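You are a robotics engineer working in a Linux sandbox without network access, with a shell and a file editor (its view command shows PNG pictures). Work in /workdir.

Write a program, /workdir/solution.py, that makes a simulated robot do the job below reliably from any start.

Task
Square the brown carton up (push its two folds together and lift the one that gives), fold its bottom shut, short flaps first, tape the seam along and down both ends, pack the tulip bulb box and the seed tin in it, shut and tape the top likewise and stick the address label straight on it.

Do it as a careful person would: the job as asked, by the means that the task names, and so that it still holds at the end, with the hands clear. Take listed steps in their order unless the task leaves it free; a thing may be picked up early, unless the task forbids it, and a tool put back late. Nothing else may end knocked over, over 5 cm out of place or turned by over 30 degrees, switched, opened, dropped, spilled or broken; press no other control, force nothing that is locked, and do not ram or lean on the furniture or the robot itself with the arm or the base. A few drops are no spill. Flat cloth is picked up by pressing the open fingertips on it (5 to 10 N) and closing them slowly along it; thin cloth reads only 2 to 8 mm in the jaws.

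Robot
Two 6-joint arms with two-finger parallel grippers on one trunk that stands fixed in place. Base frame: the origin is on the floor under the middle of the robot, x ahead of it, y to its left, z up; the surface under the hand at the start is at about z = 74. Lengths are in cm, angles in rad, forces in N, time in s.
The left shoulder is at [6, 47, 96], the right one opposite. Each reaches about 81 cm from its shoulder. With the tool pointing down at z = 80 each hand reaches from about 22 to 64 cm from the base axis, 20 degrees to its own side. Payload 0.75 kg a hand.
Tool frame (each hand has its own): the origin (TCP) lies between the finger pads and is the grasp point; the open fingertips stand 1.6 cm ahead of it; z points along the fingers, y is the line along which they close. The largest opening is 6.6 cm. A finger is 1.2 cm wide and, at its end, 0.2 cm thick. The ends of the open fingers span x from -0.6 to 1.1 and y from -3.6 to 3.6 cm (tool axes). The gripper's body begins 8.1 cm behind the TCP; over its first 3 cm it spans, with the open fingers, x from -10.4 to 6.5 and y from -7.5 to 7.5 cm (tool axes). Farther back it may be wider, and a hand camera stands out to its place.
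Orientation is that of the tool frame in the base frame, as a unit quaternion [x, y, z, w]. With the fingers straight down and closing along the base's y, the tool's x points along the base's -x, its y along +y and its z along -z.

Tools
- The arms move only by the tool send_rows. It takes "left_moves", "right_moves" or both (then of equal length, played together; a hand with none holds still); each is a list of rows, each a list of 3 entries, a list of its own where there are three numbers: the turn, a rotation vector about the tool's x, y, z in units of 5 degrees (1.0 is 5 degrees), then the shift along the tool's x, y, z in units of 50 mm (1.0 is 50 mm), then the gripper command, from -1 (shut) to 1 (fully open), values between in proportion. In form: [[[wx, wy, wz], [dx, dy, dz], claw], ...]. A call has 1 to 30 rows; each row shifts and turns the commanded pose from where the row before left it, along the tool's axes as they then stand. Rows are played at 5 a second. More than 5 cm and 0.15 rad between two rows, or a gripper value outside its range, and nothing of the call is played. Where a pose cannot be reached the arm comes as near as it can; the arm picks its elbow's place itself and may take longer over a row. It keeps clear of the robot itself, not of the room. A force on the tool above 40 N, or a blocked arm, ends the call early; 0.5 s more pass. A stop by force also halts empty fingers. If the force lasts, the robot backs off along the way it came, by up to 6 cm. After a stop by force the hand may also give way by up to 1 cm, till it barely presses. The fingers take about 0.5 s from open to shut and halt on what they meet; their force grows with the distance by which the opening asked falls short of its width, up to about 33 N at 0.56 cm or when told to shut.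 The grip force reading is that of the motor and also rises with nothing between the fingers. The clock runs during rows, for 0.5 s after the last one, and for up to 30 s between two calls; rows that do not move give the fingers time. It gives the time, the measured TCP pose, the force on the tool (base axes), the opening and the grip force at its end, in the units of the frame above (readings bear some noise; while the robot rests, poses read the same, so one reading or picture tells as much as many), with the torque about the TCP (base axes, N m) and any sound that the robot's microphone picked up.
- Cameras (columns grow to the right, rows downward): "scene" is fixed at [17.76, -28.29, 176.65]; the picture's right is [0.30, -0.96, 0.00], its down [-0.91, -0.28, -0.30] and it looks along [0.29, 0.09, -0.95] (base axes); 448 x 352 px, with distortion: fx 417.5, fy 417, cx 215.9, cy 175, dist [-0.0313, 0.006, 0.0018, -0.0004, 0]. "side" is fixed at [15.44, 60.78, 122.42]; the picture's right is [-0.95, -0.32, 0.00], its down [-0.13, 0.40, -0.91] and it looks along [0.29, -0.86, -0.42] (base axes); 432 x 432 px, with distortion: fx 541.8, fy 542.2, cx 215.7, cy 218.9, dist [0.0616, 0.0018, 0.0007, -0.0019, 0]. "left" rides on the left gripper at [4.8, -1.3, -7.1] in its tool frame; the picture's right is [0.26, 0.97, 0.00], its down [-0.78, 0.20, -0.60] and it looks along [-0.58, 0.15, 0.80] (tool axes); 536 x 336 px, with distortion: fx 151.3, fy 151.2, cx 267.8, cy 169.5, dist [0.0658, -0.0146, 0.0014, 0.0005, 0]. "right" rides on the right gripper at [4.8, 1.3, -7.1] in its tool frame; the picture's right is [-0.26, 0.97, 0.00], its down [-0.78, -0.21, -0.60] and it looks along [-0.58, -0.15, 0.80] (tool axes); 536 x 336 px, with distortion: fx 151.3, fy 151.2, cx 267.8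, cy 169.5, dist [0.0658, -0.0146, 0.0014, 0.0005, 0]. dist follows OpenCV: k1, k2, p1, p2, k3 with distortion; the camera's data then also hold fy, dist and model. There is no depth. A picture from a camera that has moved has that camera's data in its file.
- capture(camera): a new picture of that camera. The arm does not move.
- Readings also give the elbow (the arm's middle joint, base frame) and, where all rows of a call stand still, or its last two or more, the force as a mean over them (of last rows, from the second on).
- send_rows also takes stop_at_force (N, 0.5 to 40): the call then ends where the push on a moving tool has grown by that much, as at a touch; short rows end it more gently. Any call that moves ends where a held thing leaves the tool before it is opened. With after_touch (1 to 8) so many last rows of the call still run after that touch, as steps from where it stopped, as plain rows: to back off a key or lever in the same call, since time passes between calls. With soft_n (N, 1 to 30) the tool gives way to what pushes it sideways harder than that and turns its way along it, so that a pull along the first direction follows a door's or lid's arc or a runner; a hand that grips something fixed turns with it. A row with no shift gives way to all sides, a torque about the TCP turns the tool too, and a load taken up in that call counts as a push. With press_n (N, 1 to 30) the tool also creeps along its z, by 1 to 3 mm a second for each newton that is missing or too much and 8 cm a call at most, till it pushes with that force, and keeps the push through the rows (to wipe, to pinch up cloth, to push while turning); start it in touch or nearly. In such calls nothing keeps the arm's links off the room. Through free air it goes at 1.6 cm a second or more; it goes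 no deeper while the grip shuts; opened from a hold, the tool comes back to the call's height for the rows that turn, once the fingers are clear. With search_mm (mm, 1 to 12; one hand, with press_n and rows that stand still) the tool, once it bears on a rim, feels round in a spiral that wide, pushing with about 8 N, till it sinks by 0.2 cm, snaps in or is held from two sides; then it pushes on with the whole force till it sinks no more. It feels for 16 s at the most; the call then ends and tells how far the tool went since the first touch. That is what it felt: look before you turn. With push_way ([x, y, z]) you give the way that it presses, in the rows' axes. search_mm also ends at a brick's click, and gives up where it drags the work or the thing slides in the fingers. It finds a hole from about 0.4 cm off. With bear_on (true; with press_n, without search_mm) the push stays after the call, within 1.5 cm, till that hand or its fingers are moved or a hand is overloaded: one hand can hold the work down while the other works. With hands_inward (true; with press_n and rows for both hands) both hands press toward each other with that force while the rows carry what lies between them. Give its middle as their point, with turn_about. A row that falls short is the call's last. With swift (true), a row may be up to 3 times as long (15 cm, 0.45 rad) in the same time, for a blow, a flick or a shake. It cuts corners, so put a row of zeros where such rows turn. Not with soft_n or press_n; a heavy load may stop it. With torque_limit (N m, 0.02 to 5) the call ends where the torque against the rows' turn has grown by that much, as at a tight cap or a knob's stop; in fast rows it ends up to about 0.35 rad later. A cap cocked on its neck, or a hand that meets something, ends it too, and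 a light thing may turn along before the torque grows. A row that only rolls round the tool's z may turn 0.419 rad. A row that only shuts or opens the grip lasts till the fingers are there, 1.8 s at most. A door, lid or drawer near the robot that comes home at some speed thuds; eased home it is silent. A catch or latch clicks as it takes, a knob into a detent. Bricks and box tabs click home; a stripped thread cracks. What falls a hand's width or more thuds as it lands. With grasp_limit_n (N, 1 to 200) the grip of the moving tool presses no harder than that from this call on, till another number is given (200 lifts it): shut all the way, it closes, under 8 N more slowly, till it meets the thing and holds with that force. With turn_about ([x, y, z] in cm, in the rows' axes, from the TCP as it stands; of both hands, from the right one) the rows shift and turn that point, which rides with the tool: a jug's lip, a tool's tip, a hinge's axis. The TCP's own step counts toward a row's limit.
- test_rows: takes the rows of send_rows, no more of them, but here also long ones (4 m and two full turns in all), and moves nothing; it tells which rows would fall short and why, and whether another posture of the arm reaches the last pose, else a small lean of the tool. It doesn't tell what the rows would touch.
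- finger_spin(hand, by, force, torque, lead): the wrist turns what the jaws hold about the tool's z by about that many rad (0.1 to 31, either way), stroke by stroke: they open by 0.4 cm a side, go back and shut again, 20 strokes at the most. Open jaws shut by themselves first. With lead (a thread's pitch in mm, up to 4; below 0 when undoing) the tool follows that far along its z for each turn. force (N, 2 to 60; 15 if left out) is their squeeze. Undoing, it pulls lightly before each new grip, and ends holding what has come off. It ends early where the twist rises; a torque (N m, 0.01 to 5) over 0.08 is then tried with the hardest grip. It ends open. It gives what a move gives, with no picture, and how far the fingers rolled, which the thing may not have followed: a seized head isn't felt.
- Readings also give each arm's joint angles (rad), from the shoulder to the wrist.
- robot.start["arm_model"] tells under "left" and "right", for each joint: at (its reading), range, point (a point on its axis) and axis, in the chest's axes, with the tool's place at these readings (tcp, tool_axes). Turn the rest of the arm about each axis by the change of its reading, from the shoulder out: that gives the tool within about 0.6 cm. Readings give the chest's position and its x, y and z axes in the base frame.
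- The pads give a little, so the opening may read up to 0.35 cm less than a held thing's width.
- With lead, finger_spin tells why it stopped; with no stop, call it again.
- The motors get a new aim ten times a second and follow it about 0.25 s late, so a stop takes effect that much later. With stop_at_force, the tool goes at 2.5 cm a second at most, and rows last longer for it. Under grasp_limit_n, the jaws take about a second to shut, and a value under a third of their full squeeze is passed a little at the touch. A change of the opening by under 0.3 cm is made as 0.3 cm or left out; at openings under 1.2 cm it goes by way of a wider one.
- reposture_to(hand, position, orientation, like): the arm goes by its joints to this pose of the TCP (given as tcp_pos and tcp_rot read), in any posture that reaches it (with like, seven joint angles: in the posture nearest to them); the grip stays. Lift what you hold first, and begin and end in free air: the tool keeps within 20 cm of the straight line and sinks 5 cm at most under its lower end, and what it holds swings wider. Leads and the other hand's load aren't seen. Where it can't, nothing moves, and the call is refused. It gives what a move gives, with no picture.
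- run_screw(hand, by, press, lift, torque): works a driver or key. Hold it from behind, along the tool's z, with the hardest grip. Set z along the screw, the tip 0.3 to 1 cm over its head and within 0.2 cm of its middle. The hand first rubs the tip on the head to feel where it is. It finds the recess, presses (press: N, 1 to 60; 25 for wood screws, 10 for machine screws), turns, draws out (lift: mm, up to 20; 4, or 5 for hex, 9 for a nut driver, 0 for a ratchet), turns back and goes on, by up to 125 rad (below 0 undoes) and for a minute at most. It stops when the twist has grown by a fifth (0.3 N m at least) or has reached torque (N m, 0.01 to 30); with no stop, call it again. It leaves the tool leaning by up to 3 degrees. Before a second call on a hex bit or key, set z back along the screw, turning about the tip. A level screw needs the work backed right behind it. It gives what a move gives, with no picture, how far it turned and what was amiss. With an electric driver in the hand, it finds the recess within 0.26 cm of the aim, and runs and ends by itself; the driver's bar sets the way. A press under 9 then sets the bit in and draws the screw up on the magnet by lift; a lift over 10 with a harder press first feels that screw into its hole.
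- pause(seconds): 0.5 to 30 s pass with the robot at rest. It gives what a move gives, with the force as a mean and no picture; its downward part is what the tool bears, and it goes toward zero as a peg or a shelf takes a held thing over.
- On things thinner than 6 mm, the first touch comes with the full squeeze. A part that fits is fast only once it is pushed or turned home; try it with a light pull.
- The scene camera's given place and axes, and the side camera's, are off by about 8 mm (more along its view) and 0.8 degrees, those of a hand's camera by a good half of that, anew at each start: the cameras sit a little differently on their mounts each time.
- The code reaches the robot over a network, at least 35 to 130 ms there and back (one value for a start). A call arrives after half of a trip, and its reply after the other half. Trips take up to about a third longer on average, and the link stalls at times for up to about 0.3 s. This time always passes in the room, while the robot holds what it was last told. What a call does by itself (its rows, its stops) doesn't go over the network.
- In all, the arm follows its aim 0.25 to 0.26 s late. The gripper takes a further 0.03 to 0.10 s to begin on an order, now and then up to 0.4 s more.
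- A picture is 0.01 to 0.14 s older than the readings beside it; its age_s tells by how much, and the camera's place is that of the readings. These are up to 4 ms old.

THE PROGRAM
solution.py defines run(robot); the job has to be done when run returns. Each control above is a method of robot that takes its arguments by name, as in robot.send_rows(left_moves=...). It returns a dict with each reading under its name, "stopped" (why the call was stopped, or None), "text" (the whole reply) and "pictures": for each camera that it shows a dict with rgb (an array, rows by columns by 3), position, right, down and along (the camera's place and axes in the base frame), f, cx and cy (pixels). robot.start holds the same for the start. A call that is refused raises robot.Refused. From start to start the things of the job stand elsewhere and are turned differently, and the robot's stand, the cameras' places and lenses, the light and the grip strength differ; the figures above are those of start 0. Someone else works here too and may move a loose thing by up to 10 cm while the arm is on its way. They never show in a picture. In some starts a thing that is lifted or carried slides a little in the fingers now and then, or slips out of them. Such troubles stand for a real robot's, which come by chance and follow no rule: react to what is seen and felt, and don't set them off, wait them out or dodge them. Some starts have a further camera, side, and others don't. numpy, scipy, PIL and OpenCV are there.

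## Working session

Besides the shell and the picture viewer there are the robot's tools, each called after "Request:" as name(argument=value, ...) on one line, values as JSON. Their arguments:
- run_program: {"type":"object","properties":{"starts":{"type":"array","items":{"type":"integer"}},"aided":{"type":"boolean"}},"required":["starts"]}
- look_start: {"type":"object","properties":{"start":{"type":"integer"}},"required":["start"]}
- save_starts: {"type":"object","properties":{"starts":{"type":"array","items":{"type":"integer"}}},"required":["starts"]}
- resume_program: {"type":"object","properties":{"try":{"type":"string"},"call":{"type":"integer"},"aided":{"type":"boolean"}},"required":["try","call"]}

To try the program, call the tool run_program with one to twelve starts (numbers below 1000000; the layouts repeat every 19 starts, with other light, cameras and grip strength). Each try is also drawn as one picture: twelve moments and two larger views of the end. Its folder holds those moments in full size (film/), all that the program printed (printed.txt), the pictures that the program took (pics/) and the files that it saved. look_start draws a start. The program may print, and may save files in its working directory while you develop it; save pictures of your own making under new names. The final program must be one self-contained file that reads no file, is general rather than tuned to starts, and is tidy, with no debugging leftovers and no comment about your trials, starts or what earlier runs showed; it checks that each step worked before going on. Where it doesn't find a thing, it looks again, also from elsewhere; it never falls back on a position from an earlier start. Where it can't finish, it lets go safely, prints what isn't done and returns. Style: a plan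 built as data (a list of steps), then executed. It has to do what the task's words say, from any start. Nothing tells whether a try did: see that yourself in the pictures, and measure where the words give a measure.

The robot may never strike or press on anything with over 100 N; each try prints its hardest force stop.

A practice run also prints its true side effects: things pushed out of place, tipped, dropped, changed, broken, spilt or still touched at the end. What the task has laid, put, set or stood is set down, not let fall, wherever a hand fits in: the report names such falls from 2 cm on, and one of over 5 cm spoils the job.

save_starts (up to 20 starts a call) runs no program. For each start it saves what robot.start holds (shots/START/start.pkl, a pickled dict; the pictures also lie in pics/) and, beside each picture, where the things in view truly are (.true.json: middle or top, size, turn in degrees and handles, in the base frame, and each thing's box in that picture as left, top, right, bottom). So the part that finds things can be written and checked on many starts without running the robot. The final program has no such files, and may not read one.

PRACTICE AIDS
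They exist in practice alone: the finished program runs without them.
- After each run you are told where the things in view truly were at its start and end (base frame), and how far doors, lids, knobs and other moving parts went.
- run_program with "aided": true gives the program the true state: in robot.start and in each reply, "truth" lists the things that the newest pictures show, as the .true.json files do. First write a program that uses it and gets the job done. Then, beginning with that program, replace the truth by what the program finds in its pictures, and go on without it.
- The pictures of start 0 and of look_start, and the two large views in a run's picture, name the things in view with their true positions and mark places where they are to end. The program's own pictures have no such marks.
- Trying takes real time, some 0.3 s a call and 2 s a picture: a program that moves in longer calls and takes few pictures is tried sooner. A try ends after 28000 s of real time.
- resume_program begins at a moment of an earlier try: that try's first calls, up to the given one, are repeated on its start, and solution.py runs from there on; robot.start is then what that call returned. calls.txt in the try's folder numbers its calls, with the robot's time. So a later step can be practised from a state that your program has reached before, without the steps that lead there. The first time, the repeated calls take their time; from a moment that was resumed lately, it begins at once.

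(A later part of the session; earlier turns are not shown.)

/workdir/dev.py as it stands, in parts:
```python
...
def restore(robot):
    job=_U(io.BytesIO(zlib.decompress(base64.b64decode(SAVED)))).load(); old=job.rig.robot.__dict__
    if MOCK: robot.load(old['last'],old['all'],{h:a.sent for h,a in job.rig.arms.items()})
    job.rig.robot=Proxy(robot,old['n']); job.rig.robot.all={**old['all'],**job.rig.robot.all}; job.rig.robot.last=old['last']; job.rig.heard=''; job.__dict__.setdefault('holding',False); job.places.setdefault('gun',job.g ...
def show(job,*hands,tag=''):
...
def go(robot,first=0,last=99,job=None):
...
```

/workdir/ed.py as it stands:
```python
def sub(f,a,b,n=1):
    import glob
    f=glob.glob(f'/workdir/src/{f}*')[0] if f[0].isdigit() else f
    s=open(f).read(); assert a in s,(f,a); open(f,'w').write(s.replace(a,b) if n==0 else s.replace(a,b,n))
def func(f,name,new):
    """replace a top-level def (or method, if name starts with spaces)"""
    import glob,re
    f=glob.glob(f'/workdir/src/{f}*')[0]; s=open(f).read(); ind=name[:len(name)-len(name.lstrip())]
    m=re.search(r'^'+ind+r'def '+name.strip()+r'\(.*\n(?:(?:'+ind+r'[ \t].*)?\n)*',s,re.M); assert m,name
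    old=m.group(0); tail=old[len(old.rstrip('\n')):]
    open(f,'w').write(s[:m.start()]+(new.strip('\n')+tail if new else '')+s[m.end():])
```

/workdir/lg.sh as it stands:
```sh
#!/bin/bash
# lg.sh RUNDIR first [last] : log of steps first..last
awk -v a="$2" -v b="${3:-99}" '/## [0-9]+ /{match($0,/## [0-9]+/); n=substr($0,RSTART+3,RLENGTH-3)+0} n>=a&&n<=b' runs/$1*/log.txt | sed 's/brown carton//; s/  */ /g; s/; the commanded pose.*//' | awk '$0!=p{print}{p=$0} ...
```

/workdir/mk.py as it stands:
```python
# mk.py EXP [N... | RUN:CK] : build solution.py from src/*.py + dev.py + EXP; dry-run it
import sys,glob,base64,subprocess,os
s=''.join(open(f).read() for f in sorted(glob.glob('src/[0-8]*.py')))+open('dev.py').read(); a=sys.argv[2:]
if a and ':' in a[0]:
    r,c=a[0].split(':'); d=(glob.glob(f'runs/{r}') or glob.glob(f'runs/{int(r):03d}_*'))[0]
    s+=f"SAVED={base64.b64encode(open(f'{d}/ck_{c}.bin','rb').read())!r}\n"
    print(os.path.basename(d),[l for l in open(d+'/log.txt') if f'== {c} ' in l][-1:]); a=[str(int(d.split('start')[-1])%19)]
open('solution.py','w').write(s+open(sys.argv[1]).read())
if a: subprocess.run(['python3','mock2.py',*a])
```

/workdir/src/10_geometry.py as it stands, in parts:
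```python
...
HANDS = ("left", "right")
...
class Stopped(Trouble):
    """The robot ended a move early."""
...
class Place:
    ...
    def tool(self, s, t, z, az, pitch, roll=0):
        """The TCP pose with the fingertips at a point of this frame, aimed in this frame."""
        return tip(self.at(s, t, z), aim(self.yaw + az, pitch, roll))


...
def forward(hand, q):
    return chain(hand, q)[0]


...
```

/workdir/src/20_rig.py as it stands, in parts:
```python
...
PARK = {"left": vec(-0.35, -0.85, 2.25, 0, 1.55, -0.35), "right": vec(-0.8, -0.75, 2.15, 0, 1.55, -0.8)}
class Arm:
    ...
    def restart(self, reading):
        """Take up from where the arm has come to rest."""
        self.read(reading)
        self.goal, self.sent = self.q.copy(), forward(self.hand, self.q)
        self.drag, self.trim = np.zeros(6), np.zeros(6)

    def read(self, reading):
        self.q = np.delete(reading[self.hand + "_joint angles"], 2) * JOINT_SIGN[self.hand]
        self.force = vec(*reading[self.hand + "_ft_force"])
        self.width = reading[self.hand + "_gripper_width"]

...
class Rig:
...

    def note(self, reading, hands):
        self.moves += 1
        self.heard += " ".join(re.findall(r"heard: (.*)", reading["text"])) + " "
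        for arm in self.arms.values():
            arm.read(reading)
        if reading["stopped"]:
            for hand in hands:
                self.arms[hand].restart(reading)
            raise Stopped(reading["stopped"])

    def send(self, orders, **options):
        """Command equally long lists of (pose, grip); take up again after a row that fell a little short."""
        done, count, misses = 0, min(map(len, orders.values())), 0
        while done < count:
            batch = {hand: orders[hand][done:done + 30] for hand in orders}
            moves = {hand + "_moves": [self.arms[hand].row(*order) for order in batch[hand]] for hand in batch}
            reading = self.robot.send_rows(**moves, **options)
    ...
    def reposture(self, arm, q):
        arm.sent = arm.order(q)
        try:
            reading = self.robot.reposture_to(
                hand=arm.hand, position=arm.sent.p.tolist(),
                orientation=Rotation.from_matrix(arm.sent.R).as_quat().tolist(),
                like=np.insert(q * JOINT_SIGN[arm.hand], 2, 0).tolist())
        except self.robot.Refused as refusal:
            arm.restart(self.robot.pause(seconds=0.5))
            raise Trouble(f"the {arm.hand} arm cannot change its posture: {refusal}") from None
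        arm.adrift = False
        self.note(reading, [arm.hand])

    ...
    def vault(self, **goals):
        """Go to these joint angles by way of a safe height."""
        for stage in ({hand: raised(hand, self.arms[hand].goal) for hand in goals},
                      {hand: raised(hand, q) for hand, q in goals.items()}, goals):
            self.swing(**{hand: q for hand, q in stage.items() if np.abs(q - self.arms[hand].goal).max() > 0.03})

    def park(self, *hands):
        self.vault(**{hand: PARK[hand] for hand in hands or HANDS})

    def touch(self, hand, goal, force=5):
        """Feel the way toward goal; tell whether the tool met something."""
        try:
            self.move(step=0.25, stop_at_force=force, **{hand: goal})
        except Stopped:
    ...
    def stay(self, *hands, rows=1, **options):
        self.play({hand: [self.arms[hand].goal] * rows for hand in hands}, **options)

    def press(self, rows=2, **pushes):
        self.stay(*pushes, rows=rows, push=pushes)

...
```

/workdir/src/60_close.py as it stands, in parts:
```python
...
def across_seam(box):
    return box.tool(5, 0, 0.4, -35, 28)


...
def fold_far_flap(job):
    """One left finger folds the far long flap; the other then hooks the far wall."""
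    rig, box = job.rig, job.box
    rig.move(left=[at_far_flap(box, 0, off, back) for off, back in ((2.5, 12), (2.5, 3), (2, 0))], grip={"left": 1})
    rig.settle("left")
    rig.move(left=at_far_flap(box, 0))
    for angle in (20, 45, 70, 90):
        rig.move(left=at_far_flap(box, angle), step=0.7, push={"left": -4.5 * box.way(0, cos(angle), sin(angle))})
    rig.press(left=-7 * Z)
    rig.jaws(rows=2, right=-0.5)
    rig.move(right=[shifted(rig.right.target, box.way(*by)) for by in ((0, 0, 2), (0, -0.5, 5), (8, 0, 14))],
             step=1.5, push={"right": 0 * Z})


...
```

```bash
cd /workdir; cat src/55_square.py
```

```text
# ---------------------------------------------------------------- squaring the carton and standing it up
# The lying carton's frame has its origin on the table at the left fold, and s toward the right fold.

def on_flat(flat, z):
    return flat.tool(FLAT / 2, 0, z, 180, 90, 90)


def at_left_fold(flat, s, z, pitch=66):
    return flat.tool(s, 0, z, 0, pitch, -90)


def at_right_fold(flat, s, z, pitch=92):
    return flat.tool(FLAT + s + 0.2 + 0.015 * (pitch - 80), 0, z, 180, pitch, 90)


def behind_left_fold(flat, s, z=0, angle=0):
    """The open left hand as a stop: on the table while the wall is a wedge, flatter once the wall is steep."""
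    steep = np.interp(angle, (55, 85), (0, 1))
    return flat.tool(s, 0, z + 0.6 + 1.1 * steep, 0, 38 - 7 * steep)


def astride_fold(flat, angle, sink=0.8):
    """The open right hand, with one finger on the top wall and the other outside the raised right fold."""
    pitch = np.interp(angle, (40, 65), (65, 76))  # steeper as the corner opens, or it wedges between the fingertips
    back = 6.6 * (sin(pitch) + cos(pitch) / np.tan(rad(max(angle, pitch)))) - 3.3 * sin(pitch)
    s, z = 2 * (LONG + WIDE * cos(angle)) + 0.15, CARD + 2 * WIDE * sin(angle)
    return flat.tool(s - back, 0, z - sink - 3.3 * cos(pitch), 180, pitch, 90)


def slide_carton(job, goal):
    """Press on the flat carton and take it along, circling a little where it has to turn much."""
    rig, start = job.rig, job.flat
    ends = [place.moved(FLAT / 2) for place in (start, goal)]
    laps = int(max(0, abs(wrap(goal.yaw - start.yaw)) / 2 - norm(ends[1].p - ends[0].p)) / 7 + 0.8)
    path = []
    for share in np.linspace(0, 1, 8 * laps + 2):
        middle, round_about = ends[0].toward(ends[1], share), 1.2 * (heading(360 * laps * share) - X)
        twist = 0.6 * wrap(middle.yaw - start.yaw)  # the fingertips slip round by some of their turn
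        path.append(on_flat(Place(middle.p + round_about, middle.yaw + twist).moved(-FLAT / 2), 0.7))
    rig.right.grip = 1
    rig.fly(right=[on_flat(start, 12), *path])
    rig.move(right=on_flat(start, 2.5))
    rig.settle("right")
    rig.move(right=path[0], step=0.6)
    rig.press(right=-8 * Z)
    rig.move(right=path, step=0.7, swing=0.04, hold=2)
    for _ in range(2):
        lag = (path[-1].p - rig.right.pose.p) * (1, 1, 0)
        rig.move(right=shifted(rig.right.target, lag), step=0.7, hold=1)
    rig.move(right=path[-1])
    rig.press(right=0 * Z)
    rig.move(right=shifted(path[-1], 11 * Z))
    rig.park()
    job.flat = goal


def crack_carton(job, left_pitch, right_pitches, force):
    """Push the two folds together, and lift the right one as it gives."""
    rig, flat = job.rig, job.flat
    along = flat.way(1)

    def rising(angle, off=0):
        return flat.tool(2 * (LONG + WIDE * cos(angle)) + 0.45 + off, 0, 2 * WIDE * sin(angle) - 0.6, 180, 88, 90)

    job.angle = 22
    rig.left.grip = rig.right.grip = -1
    rig.fly(left=[at_left_fold(flat, *stage) for stage in ((-2, 10, 62), (-1, 0, left_pitch), (-1, 0, 58))],
            right=[at_right_fold(flat, 1, 12), at_right_fold(flat, 1, 0), rising(70)])
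    rig.move(left=at_left_fold(flat, -1, 3, left_pitch), right=at_right_fold(flat, 1, 3))
    rig.settle(*HANDS)
    rig.move(left=at_left_fold(flat, -1, 1.2, left_pitch), right=at_right_fold(flat, 1, 1.2), step=0.4)
    rig.touch("left", at_left_fold(flat, -1, -1.5, left_pitch), 7)
    rig.press(left=-10 * Z)
    rig.touch("right", at_right_fold(flat, 1, -1.5), 7)
    (s, _, left_z), (_, _, right_z) = flat.local(tip_of(rig.left.target)), flat.local(tip_of(rig.right.pose))
    job.trace("floor", left_z, right_z)
    flat = flat.moved(s + 0.3)
    rig.move(right=at_right_fold(flat, -0.3, right_z + 0.1, right_pitches[0]), step=0.3)
    rig.press(rows=6, left=0.85 * force * along - 10 * Z, right=-force * along)
    job.trace("hands")
    rig.move(right=at_right_fold(flat, -0.3, 1.8, right_pitches[0]), step=0.4)
    rig.move(right=[at_right_fold(flat, -0.3, 1.8, pitch) for pitch in right_pitches[1:]], swing=0.02, hold=2)
    job.trace("hands")
    for angles, push in ((range(15, 36, 5), 6), (range(40, 71, 5), 3)):
        rig.move(left=[at_left_fold(flat, -0.3, left_z, np.interp(a, (35, 65), (left_pitch, 58))) for a in angles],
                 right=[rising(a) for a in angles], step=1, push={"left": 0.8 * push * along - 8 * Z, "right": -push * along})
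        job.trace("hands")
    rig.move(right=[rising(55), rising(40), rising(35, 3), shifted(rising(35, 3), 8 * Z)], step=1.5, push={"right": 0 * Z})
    rig.press(left=0 * Z)
    rig.move(left=[at_left_fold(flat, -1.8, 1, 58), at_left_fold(flat, -2.5, 10, 60)], step=1.5)
    rig.park()


def overbend_carton(job, shift):
    """Raise the walls, take the carton right by shift, and lean it well past square, so that it springs back to square."""
    rig, flat, first = job.rig, job.flat, min(job.angle, 95)
    along, moved = flat.way(1), flat.moved(shift)
    near = shifted(astride_fold(flat, first, 0), 2.2 * along)
    rig.left.grip = rig.right.grip = 1
    rig.fly(left=[behind_left_fold(flat, -3, 7, 90), behind_left_fold(flat, -2, 0, first), behind_left_fold(moved, 0, 0, 100)],
            right=[shifted(near, 8 * Z), near, astride_fold(flat, 100), astride_fold(moved, 135)])
    rig.move(left=behind_left_fold(flat, -1.8, 1.5, first), right=shifted(near, 1.5 * Z))
    rig.settle(*HANDS, within=0.25)
    rig.move(left=behind_left_fold(flat, -1.2, 0.2, first), right=near, step=0.35)
    rig.move(left=behind_left_fold(flat, -0.4, 0, first), right=astride_fold(flat, first + 1, 0), step=0.5,
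             push={"left": -4 * (first < 55) * Z})
    job.trace("tube")
    for last, push, down in ((55, 2, 4), (100, 1.5, 0)):
        angles = np.arange(last, first, -5)[::-1]
        if len(angles):
            rig.move(left=[behind_left_fold(flat, -0.4 - 0.005 * a, 0, a) for a in angles],
                     right=[astride_fold(flat, a) for a in angles], step=1,
                     push={"left": 0.8 * push * along - down * Z, "right": -push * along})
            first = last
            job.trace("tube")
    if shift:
        rig.move(left=behind_left_fold(moved, -0.9, 0.3, 100), right=astride_fold(moved, 100), step=1, push={"left": 1.5 * along})
    rig.press(right=-2 * along - 6 * Z)
    rig.move(left=[behind_left_fold(moved, s, z, 100) for s, z in ((-5, 2.5), (-8, 10), (-12, 19))], step=2, push={"left": 0 * Z})
    rig.move(right=[astride_fold(moved, a) for a in (105, 110, 115, 120, 125)], step=1)
    rig.touch("right", astride_fold(moved, 136), 9)
    rig.stay("right", rows=12)
    job.trace("tube")
    rig.move(right=[astride_fold(moved, a, 0.5) for a in range(125, 99, -5)], step=1, push={"right": 0 * Z})
    rig.move(right=shifted(rig.right.target, -8 * rig.right.target.R[:, 2]))
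    rig.park()
    job.flat, job.angle = moved, 85


def to_near_flap(top, pitch, swivel):
    """The way of the right hand onto the near flap of the lying carton's top wall."""
    def hand(depth, extra):
        R = aim(top.yaw + 90, pitch + extra, -90) @ turn(Y, swivel)
        return tip(top.at(0, -HIGH - 1.3) - depth * R[:, 2], R)

    return [shifted(hand(9, 10), 7 * Z), shifted(hand(8.5, 5), -1.3 * Z), shifted(hand(4, 2), -0.5 * Z), hand(0, 0)]


def top_wall(flat, angle):
    return flat.moved(LONG + 2 * WIDE * cos(angle), 0, CARD / 2 + 2 * WIDE * sin(angle))


def standing_up(top, goal, pitch, swivel):
    """The way of the pinched flap from the lying carton to the one that stands on its top flaps."""
    def hand(place, z, pitch):
        return tip(place.at(z=z), aim(place.yaw + 90, pitch, -90) @ turn(Y, swivel))

    start, end = top.moved(t=-HIGH - 1.3), goal.moved(t=WIDE, z=1.3)
    return [hand(start, 11, pitch), hand(start.toward(end, 0.4), 15, 42), hand(end.moved(t=-3), 10, 72),
            hand(end, 3.5, 87), hand(end, -0.3, 87), hand(end, 8, 80)]


def stand_carton(job, goal, pitch, swivel):
    """Pinch a bottom flap, let the carton hang from it, and set it down on its top flaps."""
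    rig, top = job.rig, top_wall(job.flat, job.angle)
    approach, way = to_near_flap(top, pitch, swivel), standing_up(top, goal, pitch, swivel)
    rig.right.grip = 1
    rig.fly(right=approach + way)
    rig.move(right=approach[1])
    rig.settle("right")
    rig.move(right=approach[2:], step=1.5)
    rig.jaws(rows=6, limit=15, right=-1)
    job.trace("hands")
    rig.move(right=way[:4], push={"right": 0.9 * Z})
    rig.settle("right")
    rig.move(right=way[4], step=0.7, hold=1, push={"right": 0 * Z})
    job.trace("hands")
    rig.jaws(right=0)
    rig.move(right=way[5])
    rig.park()
    job.box = goal
```

```bash
cd /workdir && cat src/70_pack.py src/75_label.py
```

```text
# ---------------------------------------------------------------- turning over

def at_ends(axis, angle, off=0):
    """Both hands at the end walls, on the axis that the carton has been turned about by angle."""
    return {hand: tip(axis.at(side * (LONG + CARD / 2 + off)),
                      turn(axis.way(1), angle + lead) @ aim(axis.yaw + 90 + 90 * side, pitch * cos(angle + lead), 180))
            for hand, side, pitch, lead in (("left", -1, 15, np.copysign(15, angle)), ("right", 1, 20, 0))}


def turn_over(job):
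    """Squeeze the end walls between the open fingertips, level with the centre of mass, and roll both hands."""
    rig, goal = job.rig, job.places["upright"]
    start, end = job.box.moved(z=-HIGH - 1.3), goal.moved(z=-HIGH + 1.3)
    high = [Place((*place.p[:2], 98), place.yaw) for place in (start, end)]
    turning = [(high[0].toward(high[1], angle / 180), angle, 0) for angle in range(0, 181, 20)]
    stages = [(start.moved(z=14), 0, 4), (start, 0, 2), (start, 0, 0), *turning,
              (end.moved(z=1.5), 180, 0), (end, 180, 0), (end, 180, 3), (end.moved(z=18), 180, 5)]

    def hands(way, part=slice(None)):
        return {hand: [at_ends(axis, way * angle, off)[hand] for axis, angle, off in stages[part]] for hand in HANDS}

    way = max((1.0, -1.0), key=lambda w: min(rig.arms[hand].posture(path)[0] for hand, path in hands(w).items()))

    def go(first, last, squeeze=8, lift=0.5, **options):
        axis = stages[first][0]
        rig.move(**hands(way, slice(first, last)), **options,
                 push={"left": axis.way(squeeze, 0, lift), "right": axis.way(-squeeze, 0, lift)})

    rig.left.grip = rig.right.grip = 1
    rig.fly(**hands(way))
    go(1, 2, 0, 0)
    rig.settle(*HANDS)
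    go(2, 3, 0, 0, step=0.6)
    rig.press(rows=4, left=start.way(8), right=start.way(-8))
    go(3, 4, step=2)
    job.trace("box")
    go(4, 7)
    go(7, 10)
    go(10, -3, step=2)
    job.trace("box")
    go(-3, -2, lift=0, step=0.5, hold=1)
    rig.press(rows=3, left=0 * Z, right=0 * Z)
    go(-2, None, 0, 0, step=2)
    rig.park()
    job.box = goal


def shift_carton(job, goal):
    """Squeeze the end walls of the upright carton and slide it to a place."""
    rig = job.rig
    start, end = (place.moved(z=1.3 - HIGH) for place in (job.box, goal))

    def hands(*stages):
        return {hand: [at_ends(axis.moved(z=up), 180, off)[hand] for axis, up, off in stages] for hand in HANDS}

    rig.left.grip = rig.right.grip = 1
    rig.fly(**hands((start, 14, 3), (start, 0, 0), (end, 0, 0), (end, 14, 3)))
    rig.move(**hands((start, 0, 2)))
    rig.settle(*HANDS, within=0.25)
    rig.move(step=0.8, **hands((start, 0, 0)))
    rig.press(rows=3, left=start.way(6), right=start.way(-6))
    rig.move(step=1.2, hold=1, push={"left": end.way(6), "right": end.way(-6)}, **hands((end, 0.3, 0)))
    rig.press(left=0 * Z, right=0 * Z)
    rig.move(**hands((end, 0, 3), (end, 14, 4)))
    rig.park()
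    job.box = goal


# ---------------------------------------------------------------- carrying the tulip box and the tin

def best_way(arm, ways, onward=False):
    """Of several paths, the first that keeps well off the joint limits, or else the best; onward: from where the arm is."""
    rated = []
    for way in ways:
        rated.append((arm.leeway(arm.goal, [arm.target, *way]) if onward else arm.posture(way)[0], way))
        if rated[-1][0] > 0.12:
            break
    return max(rated, key=lambda r: r[0])[1]


def over_item(item, place, up=0, tilt=0, lean=0):
    """The TCP pose for an item's top; the fingers tilt away from the shoulder, and lean along the item."""
    outward = heading(azimuth(place.p - SHOULDER["left"]))
    return Pose(place.at(z=item.height + up - 0.02 * abs(lean)),
                turn(np.cross(outward, Z), tilt) @ aim(place.yaw, 90 - lean))


def grasps(item, place):
    """The item's place, turned to each way in which the fingers can take it."""
    outward = azimuth(place.p - SHOULDER["left"])
    if item.oblong:
        return sorted((place, place.moved(yaw=180)), key=lambda turned: abs(wrap(turned.yaw - outward)))
    return [Place(place.p, outward + by) for by in (0, 45, -45, 90, -90, 135, -135)]


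def carry(job, item, ways):
    """Take an item by its top along the best of ways(place): over it, at it, ..., just over its goal, at its goal."""
    rig, place = job.rig, job.items[item]
    path = best_way(rig.left, ways(place))
    rig.left.grip = 1
    rig.fly(left=path)
    rig.move(left=shifted(path[1], 4 * Z))
    rig.settle("left")
    job.confirm_item(item)
    rig.move(left=path[1], step=1)
    rig.jaws(rows=6, limit=15, left=-1)
    job.trace("item", item)
    if abs(rig.left.width - item.width) > 0.8:
        raise Trouble(f"the fingers missed the {item.name}")
    rig.move(left=path[2:-3], step=2.5, push={"left": item.weight * Z})
    rig.settle("left", within=0.25)
    rig.move(left=path[-3:-1], step=1.5)
    rig.settle("left", within=0.25)
    rig.move(left=path[-1], step=0.7, hold=1)
    job.trace("item", item)
    rig.left.push, rig.left.trim = 0 * Z, np.zeros(6)
    rig.jaws(left=grip_for(item.width + 0.9))
    rig.move(left=path[:-5:-1][1:], step=2)
    rig.park()


def move_item(job, item, goal):
    """Stand an item elsewhere on the table."""
    def ways(place):
        for lean, start, turned in product((0, 12, 22, 32, 42), grasps(item, place), (0, 180)):
            if lean == 0 or abs(wrap(start.yaw - azimuth(place.p - SHOULDER["left"]))) < 90:
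                end = Place(goal.p, start.yaw + wrap(goal.yaw - start.yaw, 180) * item.oblong + turned)
                yield [over_item(item, at, up, lean=lean) for at, up in (
                    (start, 8), (start, -0.2), (start, 9.5), (start.toward(end, 0.5), 10),
                    (end, 9.5), (end, 6), (end, 1.5), (end, -0.2))]

    carry(job, item, ways)
    job.items[item] = goal


def pack(job, item, spot, turns):
    """Stand an item in the carton, spot cm right of its middle."""
    box, floor = job.box, -2 * HIGH + 1.5 * CARD

    def ways(place):
        for yaw, start in product(turns, grasps(item, place)):
            inside = [over_item(item, box.moved(s, 0, floor, yaw), up, tilt) for s, up, tilt in (
                (min(spot, -4.5), 19.5, 12), (min(spot, -3), 9, 7), (spot, 3.2, item.tilt), (spot, 0, item.tilt))]
            yield [over_item(item, start, *stage) for stage in ((8, 0), (-0.2, 0), (8, 2), (19.5, 12))] + inside

    carry(job, item, ways)
    job.items[item] = box.moved(spot, 0, floor, turns[0])


# ---------------------------------------------------------------- the label

PINCHED = 1.8 - LABEL[0] / 2  # where the label is held, from its middle


def at_label(label, az, back=0, z=0, pitch=12):
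    pose = label.tool(PINCHED, 0, z, az, pitch, -90)
    return shifted(pose, -back * heading(label.yaw + az))


def to_label(label, az, pitch):
    """The way of the left hand onto the label's free end, and up with it."""
    return [at_label(label, az, 4.5, 14, pitch), at_label(label, az, 4.5, 0, pitch), at_label(label, az, 0, 0, pitch),
            *[at_label(label.moved(s), az, 0, z, pitch) for s, z in ((-1.5, 1.5), (-3.5, 4), (-6, 9), (-7, 15))]]


def take_label(job, az, pitch):
    """Pinch the end that overhangs the feeder and peel the label off."""
    rig, path = job.rig, to_label(job.label, az, pitch)
    job.label_grip = az, pitch
    rig.left.grip = 0
    rig.fly(left=path)
    rig.move(left=path[1])
    rig.settle("left")
    rig.move(left=path[2], step=1)
    rig.settle("left")
    rig.jaws(rows=5, limit=200, left=-1)
    rig.move(left=path[3:], step=1)
    job.trace("label")


def stick_label(job):
    """Lay the label on the far half of the top; the right fingers dab it down before the left ones let go."""
    rig, box = job.rig, job.box
    goal = box.moved(t=3.4)

    def left(z, pitch=26, back=0):
        return at_label(goal, job.label_grip[0], back, z, pitch)

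    def right(s, z):
        return goal.tool(s, 0, z, 180, 65)

    def dab(s):
        rig.move(right=[shifted(rig.right.target, 1.2 * Z), right(s, 1.5)], push={"right": 0 * Z})
        rig.move(right=right(s, 0.4), step=0.6)
        rig.press(right=-6 * Z)

    rig.right.grip = grip_for(4.2)
    rig.fly(right=[right(14, 14), right(4.5, 0), right(-5, 0)])
    rig.move(left=[left(12, 15), left(8, 15)])
    rig.settle("left")
    job.trace("label")
    rig.move(left=left(3, 20), step=1)
    rig.move(left=left(0.6), step=0.7)
    rig.settle("left")
    job.trace("label")
    rig.move(right=right(4.7, 3))
    rig.settle("right")
    for s in (4.7, 2.2, -0.3):
        dab(s)
    job.trace("label")
    rig.move(left=left(1.1), grip={"left": grip_for(1.2)}, hold=2)
    rig.move(left=left(1.1, back=3), step=0.5)
    job.trace("label")
    rig.move(left=[left(3, back=10), left(14, back=14)], step=2)
    for s in (-2.6, -4.9):
        dab(s)
    rig.move(right=[right(-4.9, 3), right(5, 14)], push={"right": 0 * Z})
    rig.park()
    job.trace("label")
```

```bash
cd /workdir && python3 - <<'E'
from ed import *
func('20','    note','''
    def note(self, reading, hands):
        """Take in a reply. A stop makes the measured pose the commanded one, also for a resting hand."""
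        self.moves += 1
        self.heard += " ".join(re.findall(r"heard: (.*)", reading["text"])) + " "
        resting = {hand: forward(hand, arm.q) for hand, arm in self.arms.items() if hand not in hands}
        for arm in self.arms.values():
            arm.read(reading)
        if reading["stopped"]:
            for hand in hands:
                self.arms[hand].restart(reading)
            for hand, pose in resting.items():
                self.arms[hand].sent, self.arms[hand].unsure = pose, True
                self.stay(hand)
            raise Stopped(reading["stopped"])
''')
sub('20','''        self.drag, self.trim = np.zeros(6), np.zeros(6)
''','''        self.drag, self.trim = np.zeros(6), np.zeros(6)
        self.unsure = True  # of the pose that the robot counts its rows from
''')
sub('20','''        arm.adrift = False
        self.note''','''        arm.adrift = arm.unsure = False
        self.note''')
func('20','    park','''
    def park(self, *hands):
        self.vault(**{hand: PARK[hand] for hand in hands or HANDS})
        for hand in hands or HANDS:
            if self.arms[hand].unsure:
                self.reposture(self.arms[hand], PARK[hand])
''')
sub('55','rig.press(left=-10 * Z)','rig.press(left=-7 * Z)')
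sub('55','along - 10 * Z','along - 7 * Z')
sub('55','along - 8 * Z, "right"','along - 5 * Z, "right"')
sub('60','box.tool(5, 0, 0.4, -35, 28)','box.tool(5, -1, 0.4, -35, 28)')
sub('dev.py',"job.places.setdefault('gun',job.gun);","job.places.setdefault('gun',job.gun); [a.__dict__.setdefault('unsure',False) for a in job.rig.arms.values()];")
E
cat > e1.py <<'E'
TRACE={'slide','box','item','label','gun'}
def run(robot):
    job=restore(robot); job.holding=True
    go(robot,10,job=job)
E
python3 mk.py e1.py 087_start0:10 | tail -3
```

```text
0 calls 256 rows 1836 5s {}
087_start0 ['== 10 call 252 t 415\n']
```

Request:
resume_program(try="087_start0", call=252, aided=true)

```text
start 0: the program ran to its end; ended at 787 s after 239 calls; force stops 1, the hardest at 40 N; side effects: order carton back top is still touched; order carton front top is still touched; order gun is still touched; picture: runs/092_start0/film.png
truly, at the start (base frame, cm): brown carton middle [43.0, -22.6, 74.2], turned -95.0 degrees; tulip bulb box middle [40.0, 0.0, 77.5], turned 1.0 degrees; brown carton inside top [38.6, -22.2, 81.8], turned -95.0 degrees; seed tin middle [44.1, 11.4, 77.7], turned -57.0 degrees; address label middle [60.1, -1.1, 81.5], turned -90.0 degrees; brown carton back wall middle [41.8, -37.5, 75.1], turned to 178.0 degrees (shut 90.0, open 0.0); brown carton back bottom flap middle [32.9, -36.8, 75.1], turned to 0.0 degrees (shut 90.0, open 0.0); brown carton back top flap middle [50.7, -38.2, 75.1], turned to 0.0 degrees (shut 90.0, open 0.0); brown carton left bottom flap middle [34.8, -18.9, 74.8], turned to 0.0 degrees (shut 90.0, open 0.0); label feeder middle [62.7, -1.1, 77.7], turned -90.0 degrees; brown carton front bottom flap middle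 [34.2, -21.8, 74.2], turned to 0.0 degrees (shut 90.0, open 0.0); brown carton left wall middle [43.3, -19.6, 74.8], turned to 2.0 degrees (shut 90.0, open 0.0); brown carton front top flap middle [51.9, -23.3, 74.2], turned to 0.0 degrees (shut 90.0, open 0.0); brown carton left top flap middle [51.7, -20.3, 74.8], turned to 0.0 degrees (shut 90.0, open 0.0); red tape gun middle [49.5, -60.9, 76.9], turned -7.0 degrees
truly, at the end (base frame, cm): brown carton middle [43.4, -2.8, 79.2], turned -69.0 degrees; tulip bulb box middle [36.8, -6.3, 78.0], turned -159.0 degrees; brown carton inside top [36.3, -5.6, 74.8], turned -69.0 degrees; seed tin middle [35.4, -0.9, 78.5], turned 65.0 degrees; address label middle [60.1, -1.1, 81.5], turned -90.0 degrees; brown carton right top flap middle [38.7, -12.3, 83.9], turned to 90.0 degrees (shut 90.0, open 0.0); brown carton front top flap middle [39.9, -4.2, 84.5], turned to 86.6 degrees (shut 90.0, open 0.0); brown carton back top flap middle [32.8, -7.4, 84.3], turned to 90.3 degrees (shut 90.0, open 0.0); brown carton right wall middle [40.2, -15.8, 79.2], turned to 88.3 degrees (shut 90.0, open 0.0); brown carton left top flap middle [33.9, 0.6, 83.9], turned to 90.0 degrees (shut 90.0, open 0.0); brown carton back wall middle [29.2, -8.8, 79.2], turned to 91.7 degrees (shut 90.0, open 0.0); red tape gun middle [28.9, 11.4, 89.2], turned -125.0 degrees; brown carton back bottom flap middle [32.8, -7.4, 74.2], turned to 90.0 degrees (shut 90.0, open 0.0); brown carton left wall middle [32.4, 4.1, 79.2], turned to 88.3 degrees (shut 90.0, open 0.0); label feeder middle [62.7, -1.1, 77.7], turned -90.0 degrees
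truly, parts that move: brown carton back wall turns from 90 (shut) to 0 (open) degrees: 178 at the start, 91.5 to 178 on the way, 91.7 at the end; brown carton back bottom flap turns from 90 (shut) to 0 (open) degrees: 0 at the start, 0 to 90.3 on the way, 90 at the end; brown carton back top flap turns from 90 (shut) to 0 (open) degrees: 0 at the start, -1.4 to 90.4 on the way, 90.3 at the end; brown carton left bottom flap turns from 90 (shut) to 0 (open) degrees: 0 at the start, 0 to 90 on the way, 89.7 at the end; brown carton front bottom flap turns from 90 (shut) to 0 (open) degrees: 0 at the start, 0 to 90.4 on the way, 90.2 at the end; brown carton left wall turns from 90 (shut) to 0 (open) degrees: 2 at the start, 2 to 88.5 on the way, 88.3 at the end; brown carton front top flap turns from 90 (shut) to 0 (open) degrees: 0 at the start, -3.8 to 90.3 on the way, 86.6 at the end; brown carton left top flap turns from 90 (shut) to 0 (open) degrees: 0 at the start, -1.1 to 92.3 on the way, 90 at the end
Trouble with 'tape the top': stopped in row 4 (right hand): the force on the tool passed its limit at 40 N (the readings are from after the stop); the commanded pose is now the measured one
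CRASH Trouble('the right hand cannot reach [ 30.  10. 108.]')
```

```bash
cd /workdir && W=170 ./lg.sh 092 10
```

```text
## 10 take the tape gun
 see tape gun (41.4,-61.4,-5) m=0.71 #253
 see held [36.2 0.2 0.2 0.2 1.8 0.3] m=0.42 #262 true 37.4 [-0.4 -0.1 -0. ] roller err [-0.1 0.5 0.9]
== 11 call 262 t 437
## 11 tape the bottom
 [-12.6 0. -5.1] [-12.6 -0.3 -5.4] [-6. 8. -1.] 2.18 
 L [4.8 1.8 0.9] [-1. 0. 24.] box [-0. 0.6 -5.2] yaw 0 ez 0.00 bB89 bT-1 fB90 fT3 lB90 rB90 rT0
RIP [-10.1 0.2 -5.1] [-9.2 0.7 -4.7] [-13. 7. -3.] 2.34 
 L [4.8 1.8 0.9] [-1. -1. 24.] box [ 0.6 0.7 -5.2] yaw 0 ez 0.00 bB89 bT-1 fB90 fT3 lB90 rB90 rT0
RIP [-10.1 -0.2 -3.5] [-8.9 0.6 -2.9] [-10. 2. -8.] 2.34 
 L [4.8 1.8 0.8] [-1. 0. 24.] box [ 1. 0.7 -5.2] yaw -0 ez 0.00 bB89 bT-1 fB90 fT3 lB90 rB90 rT0
RIP [-10.1 -0.6 -1.5] [-8.8 0.4 -1. ] [-10. 1. -7.] 2.34 
 L [4.8 1.8 0.8] [-1. 0. 24.] box [ 1. 0.7 -5.2] yaw -0 ez 0.00 bB89 bT-1 fB90 fT3 lB90 rB90 rT0
RIP [-11.5 -0.8 -0.3] [-9.3 -0. 0.4] [ 2. -4. -7.] 2.26 
 L [4.8 1.8 0.8] [-0. 1. 26.] box [ 1. 0.7 -5.2] yaw -0 ez 0.00 bB89 bT-1 fB90 fT3 lB90 rB90 rT0
 [-11.5 -0.8 1.7] [-10.5 -0.8 2. ] [ 3. -5. -8.] 2.18 
 L [4.8 1.8 0.8] [-1. -0. 27.] box [ 1. 0.7 -5.2] yaw -0 ez 0.00 bB89 bT-1 fB90 fT3 lB90 rB90 rT0
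 [-9.3 -0.4 1.7] [-8.3 -0.4 1.7] [-5. 6. 0.] 2.18 
 L [4.8 1.8 0.8] [-1. 1. 27.] box [ 1. 0.7 -5.2] yaw -0 ez 0.00 bB89 bT-1 fB90 fT3 lB90 rB90 rT0
 [-9. -0.1 1.4] [-9.2 -1.3 1. ] [-4. 5. 6.] 2.18 
 L [4.8 1.8 0.8] [-0. -0. 23.] box [ 0.9 0.7 -5.2] yaw -0 ez 0.00 bB90 bT-0 fB90 fT2 lB90 rB90 rT0
RIP [-6. 0.7 1.4] [-7.4 -0.9 1.1] [-3. 6. 4.] 2.18 
 L [0.8 6.6 0.8] [-0. 0. 28.] box [ 0.9 0.8 -5.2] yaw -0 ez 0.00 bB90 bT0 fB90 lB90 lT-0 rB90 rT0
RIP [-3.1 1.2 1.4] [-3.7 -0.2 1. ] [-3. 5. 4.] 2.18 
 L [0.8 6.6 0.8] [ 1. -0. 28.] box [ 0.9 0.8 -5.2] yaw -0 ez 0.00 bB90 bT0 fB90 lB90 lT-0 rB90 rT0
RIP, RIP [-0.2 1.3 1.4] [0.6 0.3 1.1] [-1. 5. 3.] 2.18 
 L [0.8 6.6 0.8] [ 1. -0. 27.] box [ 0.9 0.8 -5.2] yaw -0 ez 0.00 bB90 bT0 fB90 fT1 lB90 lT-0 rT0
RIP [2.6 1.1 1.4] [ 4.1 -0. 1.1] [-1. 3. 5.] 2.18 
 L [0.8 6.6 0.8] [ 2. 1. 29.] box [ 0.9 0.8 -5.2] yaw -0 ez 0.00 bB90 bT0 fB90 lB90 lT-0 rB90 rT0
RIP [5.5 1.1 1.4] [ 7.2 -0.2 0.4] [-1. -0. 8.] 2.22 
 L [0.8 6.6 0.8] [-0. -1. 28.] box [ 0.9 0.8 -5.2] yaw -0 ez 0.00 bB90 bT1 fB90 lB90 lT-0 rB90 rT0
RIP [8.4 1.3 1.4] [10. -0.4 0.1] [-4. -3. 6.] 2.26 
 L [0.8 6.6 0.8] [ 1. 1. 28.] box [ 1. 0.9 -5.2] yaw -0 ez 0.00 bB90 bT1 fB90 lB90 lT-0 rB90 rT0
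RIP [13.1 1.5 1.4] [13. 1.5 1.7] [-5. -5. -5.] 2.18 
 L [0.8 6.6 0.8] [ 1. 0. 28.] box [ 1. 0.9 -5.2] yaw -0 ez 0.00 bB90 bT1 fB90 lB90 lT-0 rB90 rT0
 [13.3 0.6 -3.2] [13. 0.8 -2.6] [-5. -4. -2.] 2.18 
 L [0.8 6.6 0.8] [ 1. -0. 28.] box [ 1. 0.9 -5.2] yaw -0 ez 0.00 bB90 bT1 fB90 lB90 lT-0 rB90 rT0
RIP [12.1 0.2 -3.2] [12.2 -0. -2.5] [ 9. -1. -1.] 2.22 
 L [0.8 6.6 0.8] [ 1. 1. 28.] box [ 0.9 0.9 -5.2] yaw -0 ez 0.00 bB90 bT1 fB90 lB90 lT-0 rB90 rT0
 [12.1 0.2 -3.9] [12.1 -0. -3.1] [10. -1. -2.] 2.22 
 L [0.8 6.6 0.8] [ 1. 0. 28.] box [ 0.9 0.9 -5.2] yaw -0 ez 0.00 bB90 bT1 fB90 lB90 lT-0 rB90 rT0
 [12.1 0.2 -4.6] [12. -0.1 -3.9] [ 7. -4. -2.] 2.22 
 L [0.8 6.6 0.8] [ 1. 1. 28.] box [ 0.9 0.9 -5.2] yaw -0 ez 0.00 bB90 bT1 fB90 lB90 lT-0 rB90 rT0
 [12.1 0.3 -5.3] [10.8 1.4 -3.3] [10. 3. -6.] 2.26 
 L [0.8 6.6 0.8] [ 1. 0. 27.] box [ 0.9 1. -5.2] yaw -0 ez 0.00 bB90 bT2 fB90 lB90 lT-0 rB90 rT0
SNAP [12.1 -0.6 -5.3] [10.7 0.8 -3.3] [11. 6. -5.] 2.26 
 L [0.8 6.6 0.8] [ 0. 1. 27.] box [ 0.9 0.8 -5.2] yaw -0 ez 0.00 bB90 bT0 fB90 lB90 lT-0 rB90 rT0
== 12 call 317 t 501
## 12 put the tape gun back
 gun [51.0, -62.6, 99.6] -6.0 61 [76.5, 106.3]
 r tip [ 52.7 -62.4 98.7] err [0.06 0.1 0.01] [-0.2 0. 0.2] F [ 1. -1. -8.] w 2.18
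 gun [40.7, -61.6, 76.9] -6.0 0 [74.0, 79.8]
 r tip [ 42. -61.4 76. ] err [ 1.07 -0.09 0.66] [-0. -1.8 0. ] F [-5. 1. 5.] w 2.18
 see tape gun (42.1,-61.6,-4) m=0.69 #327
 see standing carton (39.7,-13.0,-60) [ 1.2 90. 90. 90. 90. 0. 0.2] m=0.55 #327 | wall [-0.1 -8.1 -5.2] 0.5
== 13 call 327 t 519
## 13 turn the carton over
 l tip [34.2 -3.6 98. ] err [-0.16 0.12 -0.42] [ 0.8 0. -0.4] F [-9. 16. -5.] w 6.59
 r tip [ 45.2 -22.3 98. ] err [ 0.42 -0.07 0.99] [ 2.4 0.3 -1.2] F [ 9. -14. -2.] w 6.55
 backB=90 frontB=90 leftB=90 leftW=88 rightB=90 c=[ 39.7 -13.2 99.2] yaw=-59 ez=0.05 a=[ 0.03 -0.04 -1. ]
 l tip [33.2 4.7 82. ] err [ 0.04 0.23 -0.07] [ 0.3 -0.4 -0.1] F [-7. 17. 2.] w 6.59
 r tip [ 41.7 -15.3 82. ] err [0.63 0.27 0.76] [ 1.7 -0. -0.9] F [ 2. -15. 3.] w 6.55
 backB=90 frontB=90 leftB=90 leftW=88 rightB=90 c=[36.6 -5.7 81.1] yaw=-70 ez=0.03 a=[-0.02 0.02 1. ]
 see standing carton (37.0,-5.7,-69) [-1.5 0.7 0.7 -0.6 1.8 0. 0. ] m=0.43 #351 | wall [-0.1 7.3 -5.2] 0.5
== 14 call 351 t 564
## 14 pack the tulip bulb box
 see standing carton (37.0,-5.7,-69) [-1.6 0.7 0.7 -0.6 1.8 0. 0. ] m=0.43 #351 | wall [-0.1 7.3 -5.2] 0.5
 see tulip bulb box (48.1,26.2,2) m=0.79 #351 err [0.1 0.4] 1
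 see tulip bulb box (48.1,26.2,2) m=0.87 #359 err [0.1 0.4] 1
 l tip [48.1 26.2 79.2] err [0.04 0.13 0.02] [ 0.1 -0.2 0.1] F [0. 0. 2.] w 5.11
 item [48.0, 25.9, 77.5] 2.0 0 [-25.4 21.8 -6.9]
 l tip [37.2 -6. 80. ] err [-0.1 -0.15 -0.09] [-0.1 0. -0.7] F [ 2. -2. 2.] w 5.11
 item [37.1, -6.5, 78.1] -159.0 5 [ 0.7 -0.2 -6.3]
== 15 call 375 t 605
## 15 pack the seed tin
 see standing carton (37.0,-5.7,-68) [-1.4 2.1 0.9 -0.4 1.8 0. 0. ] m=0.44 #376 | wall [-0. 7.3 -5.2] 0.5
 see seed tin (52.9,16.8,0) m=1.00 #376 err [0.1 0.2] -34
 see seed tin (53.0,17.0,-0) m=1.00 #384 err [0.2 0.4] -34
 l tip [52.9 16.8 79.7] err [ 0.03 -0.04 0.07] [-0.2 -0.2 0.3] F [-4. 3. 2.] w 5.42
 item [52.7, 16.5, 77.7] -56.0 0 [-14.9 22.7 -6.7]
 l tip [34.9 -0.2 80.5] err [ 1.09 -0.25 2.2 ] [-1.7 -2. 1.5] F [-4. 6. 18.] w 5.42
 item [35.8, -1.0, 80.7] 67.0 3 [-4.8 0.6 -3.7]
== 16 call 397 t 639
## 16 fold the top's short flaps
 see standing carton (37.0,-5.7,-68) [-1.5 2. -1.3 -1.3 1.8 0. 0. ] m=0.43 #398 | wall [-0. 7.3 -5.2] 0.5
 see standing carton (37.0,-5.7,-69) [-1.3 2.9 -1.4 53. 53. 0. 0. ] m=0.51 #410 | wall [-0. 7.3 -5.2] 0.4
== 17 call 410 t 661
## 17 fold the top's long flaps
 l tip [31.5 8.3 86.4] err [-0.04 -0.14 0.19] [ 0.1 -0.2 -0.1] F [ 3. -3. -3.] w 0.0
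 r tip [34.5 -6.7 82.2] err [0.04 0.07 0.45] [ 0.4 -0.2 0.3] F [-0. -2. 8.] w 3.94
 backB=90 leftB=90 leftT=85 leftW=88 rightT=80 c=[36.8 -6. 79.2] yaw=-70 ez=0.00 a=[0. 0. 1.]
 l tip [40.5 -0.1 84.2] err [-0.51 0.12 0.19] [ 1.1 0.8 -0.5] F [-2. 3. 18.] w 6.59
 r tip [ 37.4 -14.1 96.2] err [-0.07 0.02 0.39] [ 0.6 -0.2 0.2] F [ 2. 2. -1.] w 1.68
 backB=90 frontT=90 leftB=90 leftT=90 leftW=88 c=[36.4 -5.8 79.2] yaw=-69 ez=0.00 a=[0. 0. 1.]
 l tip [40.5 -0.1 84.2] err [-0.52 0.08 0.2 ] [ 1.4 0.6 -0.6] F [-1. 3. 19.] w 6.59
 r tip [37.1 -5.7 84.8] err [ 0.64 -0.08 0.1 ] [-1.1 -1.4 -0.6] F [ 4. 7. 17.] w 6.47
 backB=90 backT=90 frontT=90 leftB=90 leftT=90 leftW=88 rightT=90 c=[36.3 -5.8 79.2] yaw=-69 ez=0.00 a=[0. 0. 1.]
 see standing carton (36.6,-5.6,-68) [-0.6 90. 90. 90. 90. 0. 0. ] m=0.92 #475 | backB=90 backT=90 frontT=89 leftB=90 leftT=90 leftW=88 rightT=90 c=[36.3 -5.8 79.2] yaw=-
== 18 call 475 t 756
## 18 take the tape gun again
 see tape gun (42.1,-61.6,-4) m=0.69 #475
 see held [33.4 0.1 0.1 0.4 1.6 -1.1] m=0.26 #484 true 34.1 [-0.5 -0. 0.1] roller err [-0.1 -0.1 0.8]
== 19 call 484 t 773
## 19 tape the top
 [ 490 ['stopped in row 4 (right hand): the force on the tool passed its limit at 40 N (the readings are from after the stop)
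Trouble with 'tape the top': stopped in row 4 (right hand): the force on the tool passed its limit at 40 N (the readings are from after the stop)
CRASH Trouble('the right hand cannot reach [ 30. 10. 108.]')
Traceback (most recent call last):
 File "solution.py", line 2220, in go
 if not carry_out(job,step): print('GAVE UP at',i); break
 ~~~~~~~~~^^^^^^^^^^
 File "solution.py", line 2095, in carry_out
 let_go(job, HANDS[job.holding:])
 ~~~~~~^^^^^^^^^^^^^^^^^^^^^^^^^^
 File "solution.py", line 2082, in let_go
 return_gun(job)
 ~~~~~~~~~~^^^^^
 File "solution.py", line 1470, in return_gun
 rig.move(right=path[:3], step=2.5)
 ~~~~~~~~^^^^^^^^^^^^^^^^^^^^^^^^^^
 File "solution.py", line 370, in move
 raise Trouble(f"the {hand} hand cannot reach {path[i + 1].p.round()}")
<run_path>.Trouble: the right hand cannot reach [ 30. 10. 108.]
```

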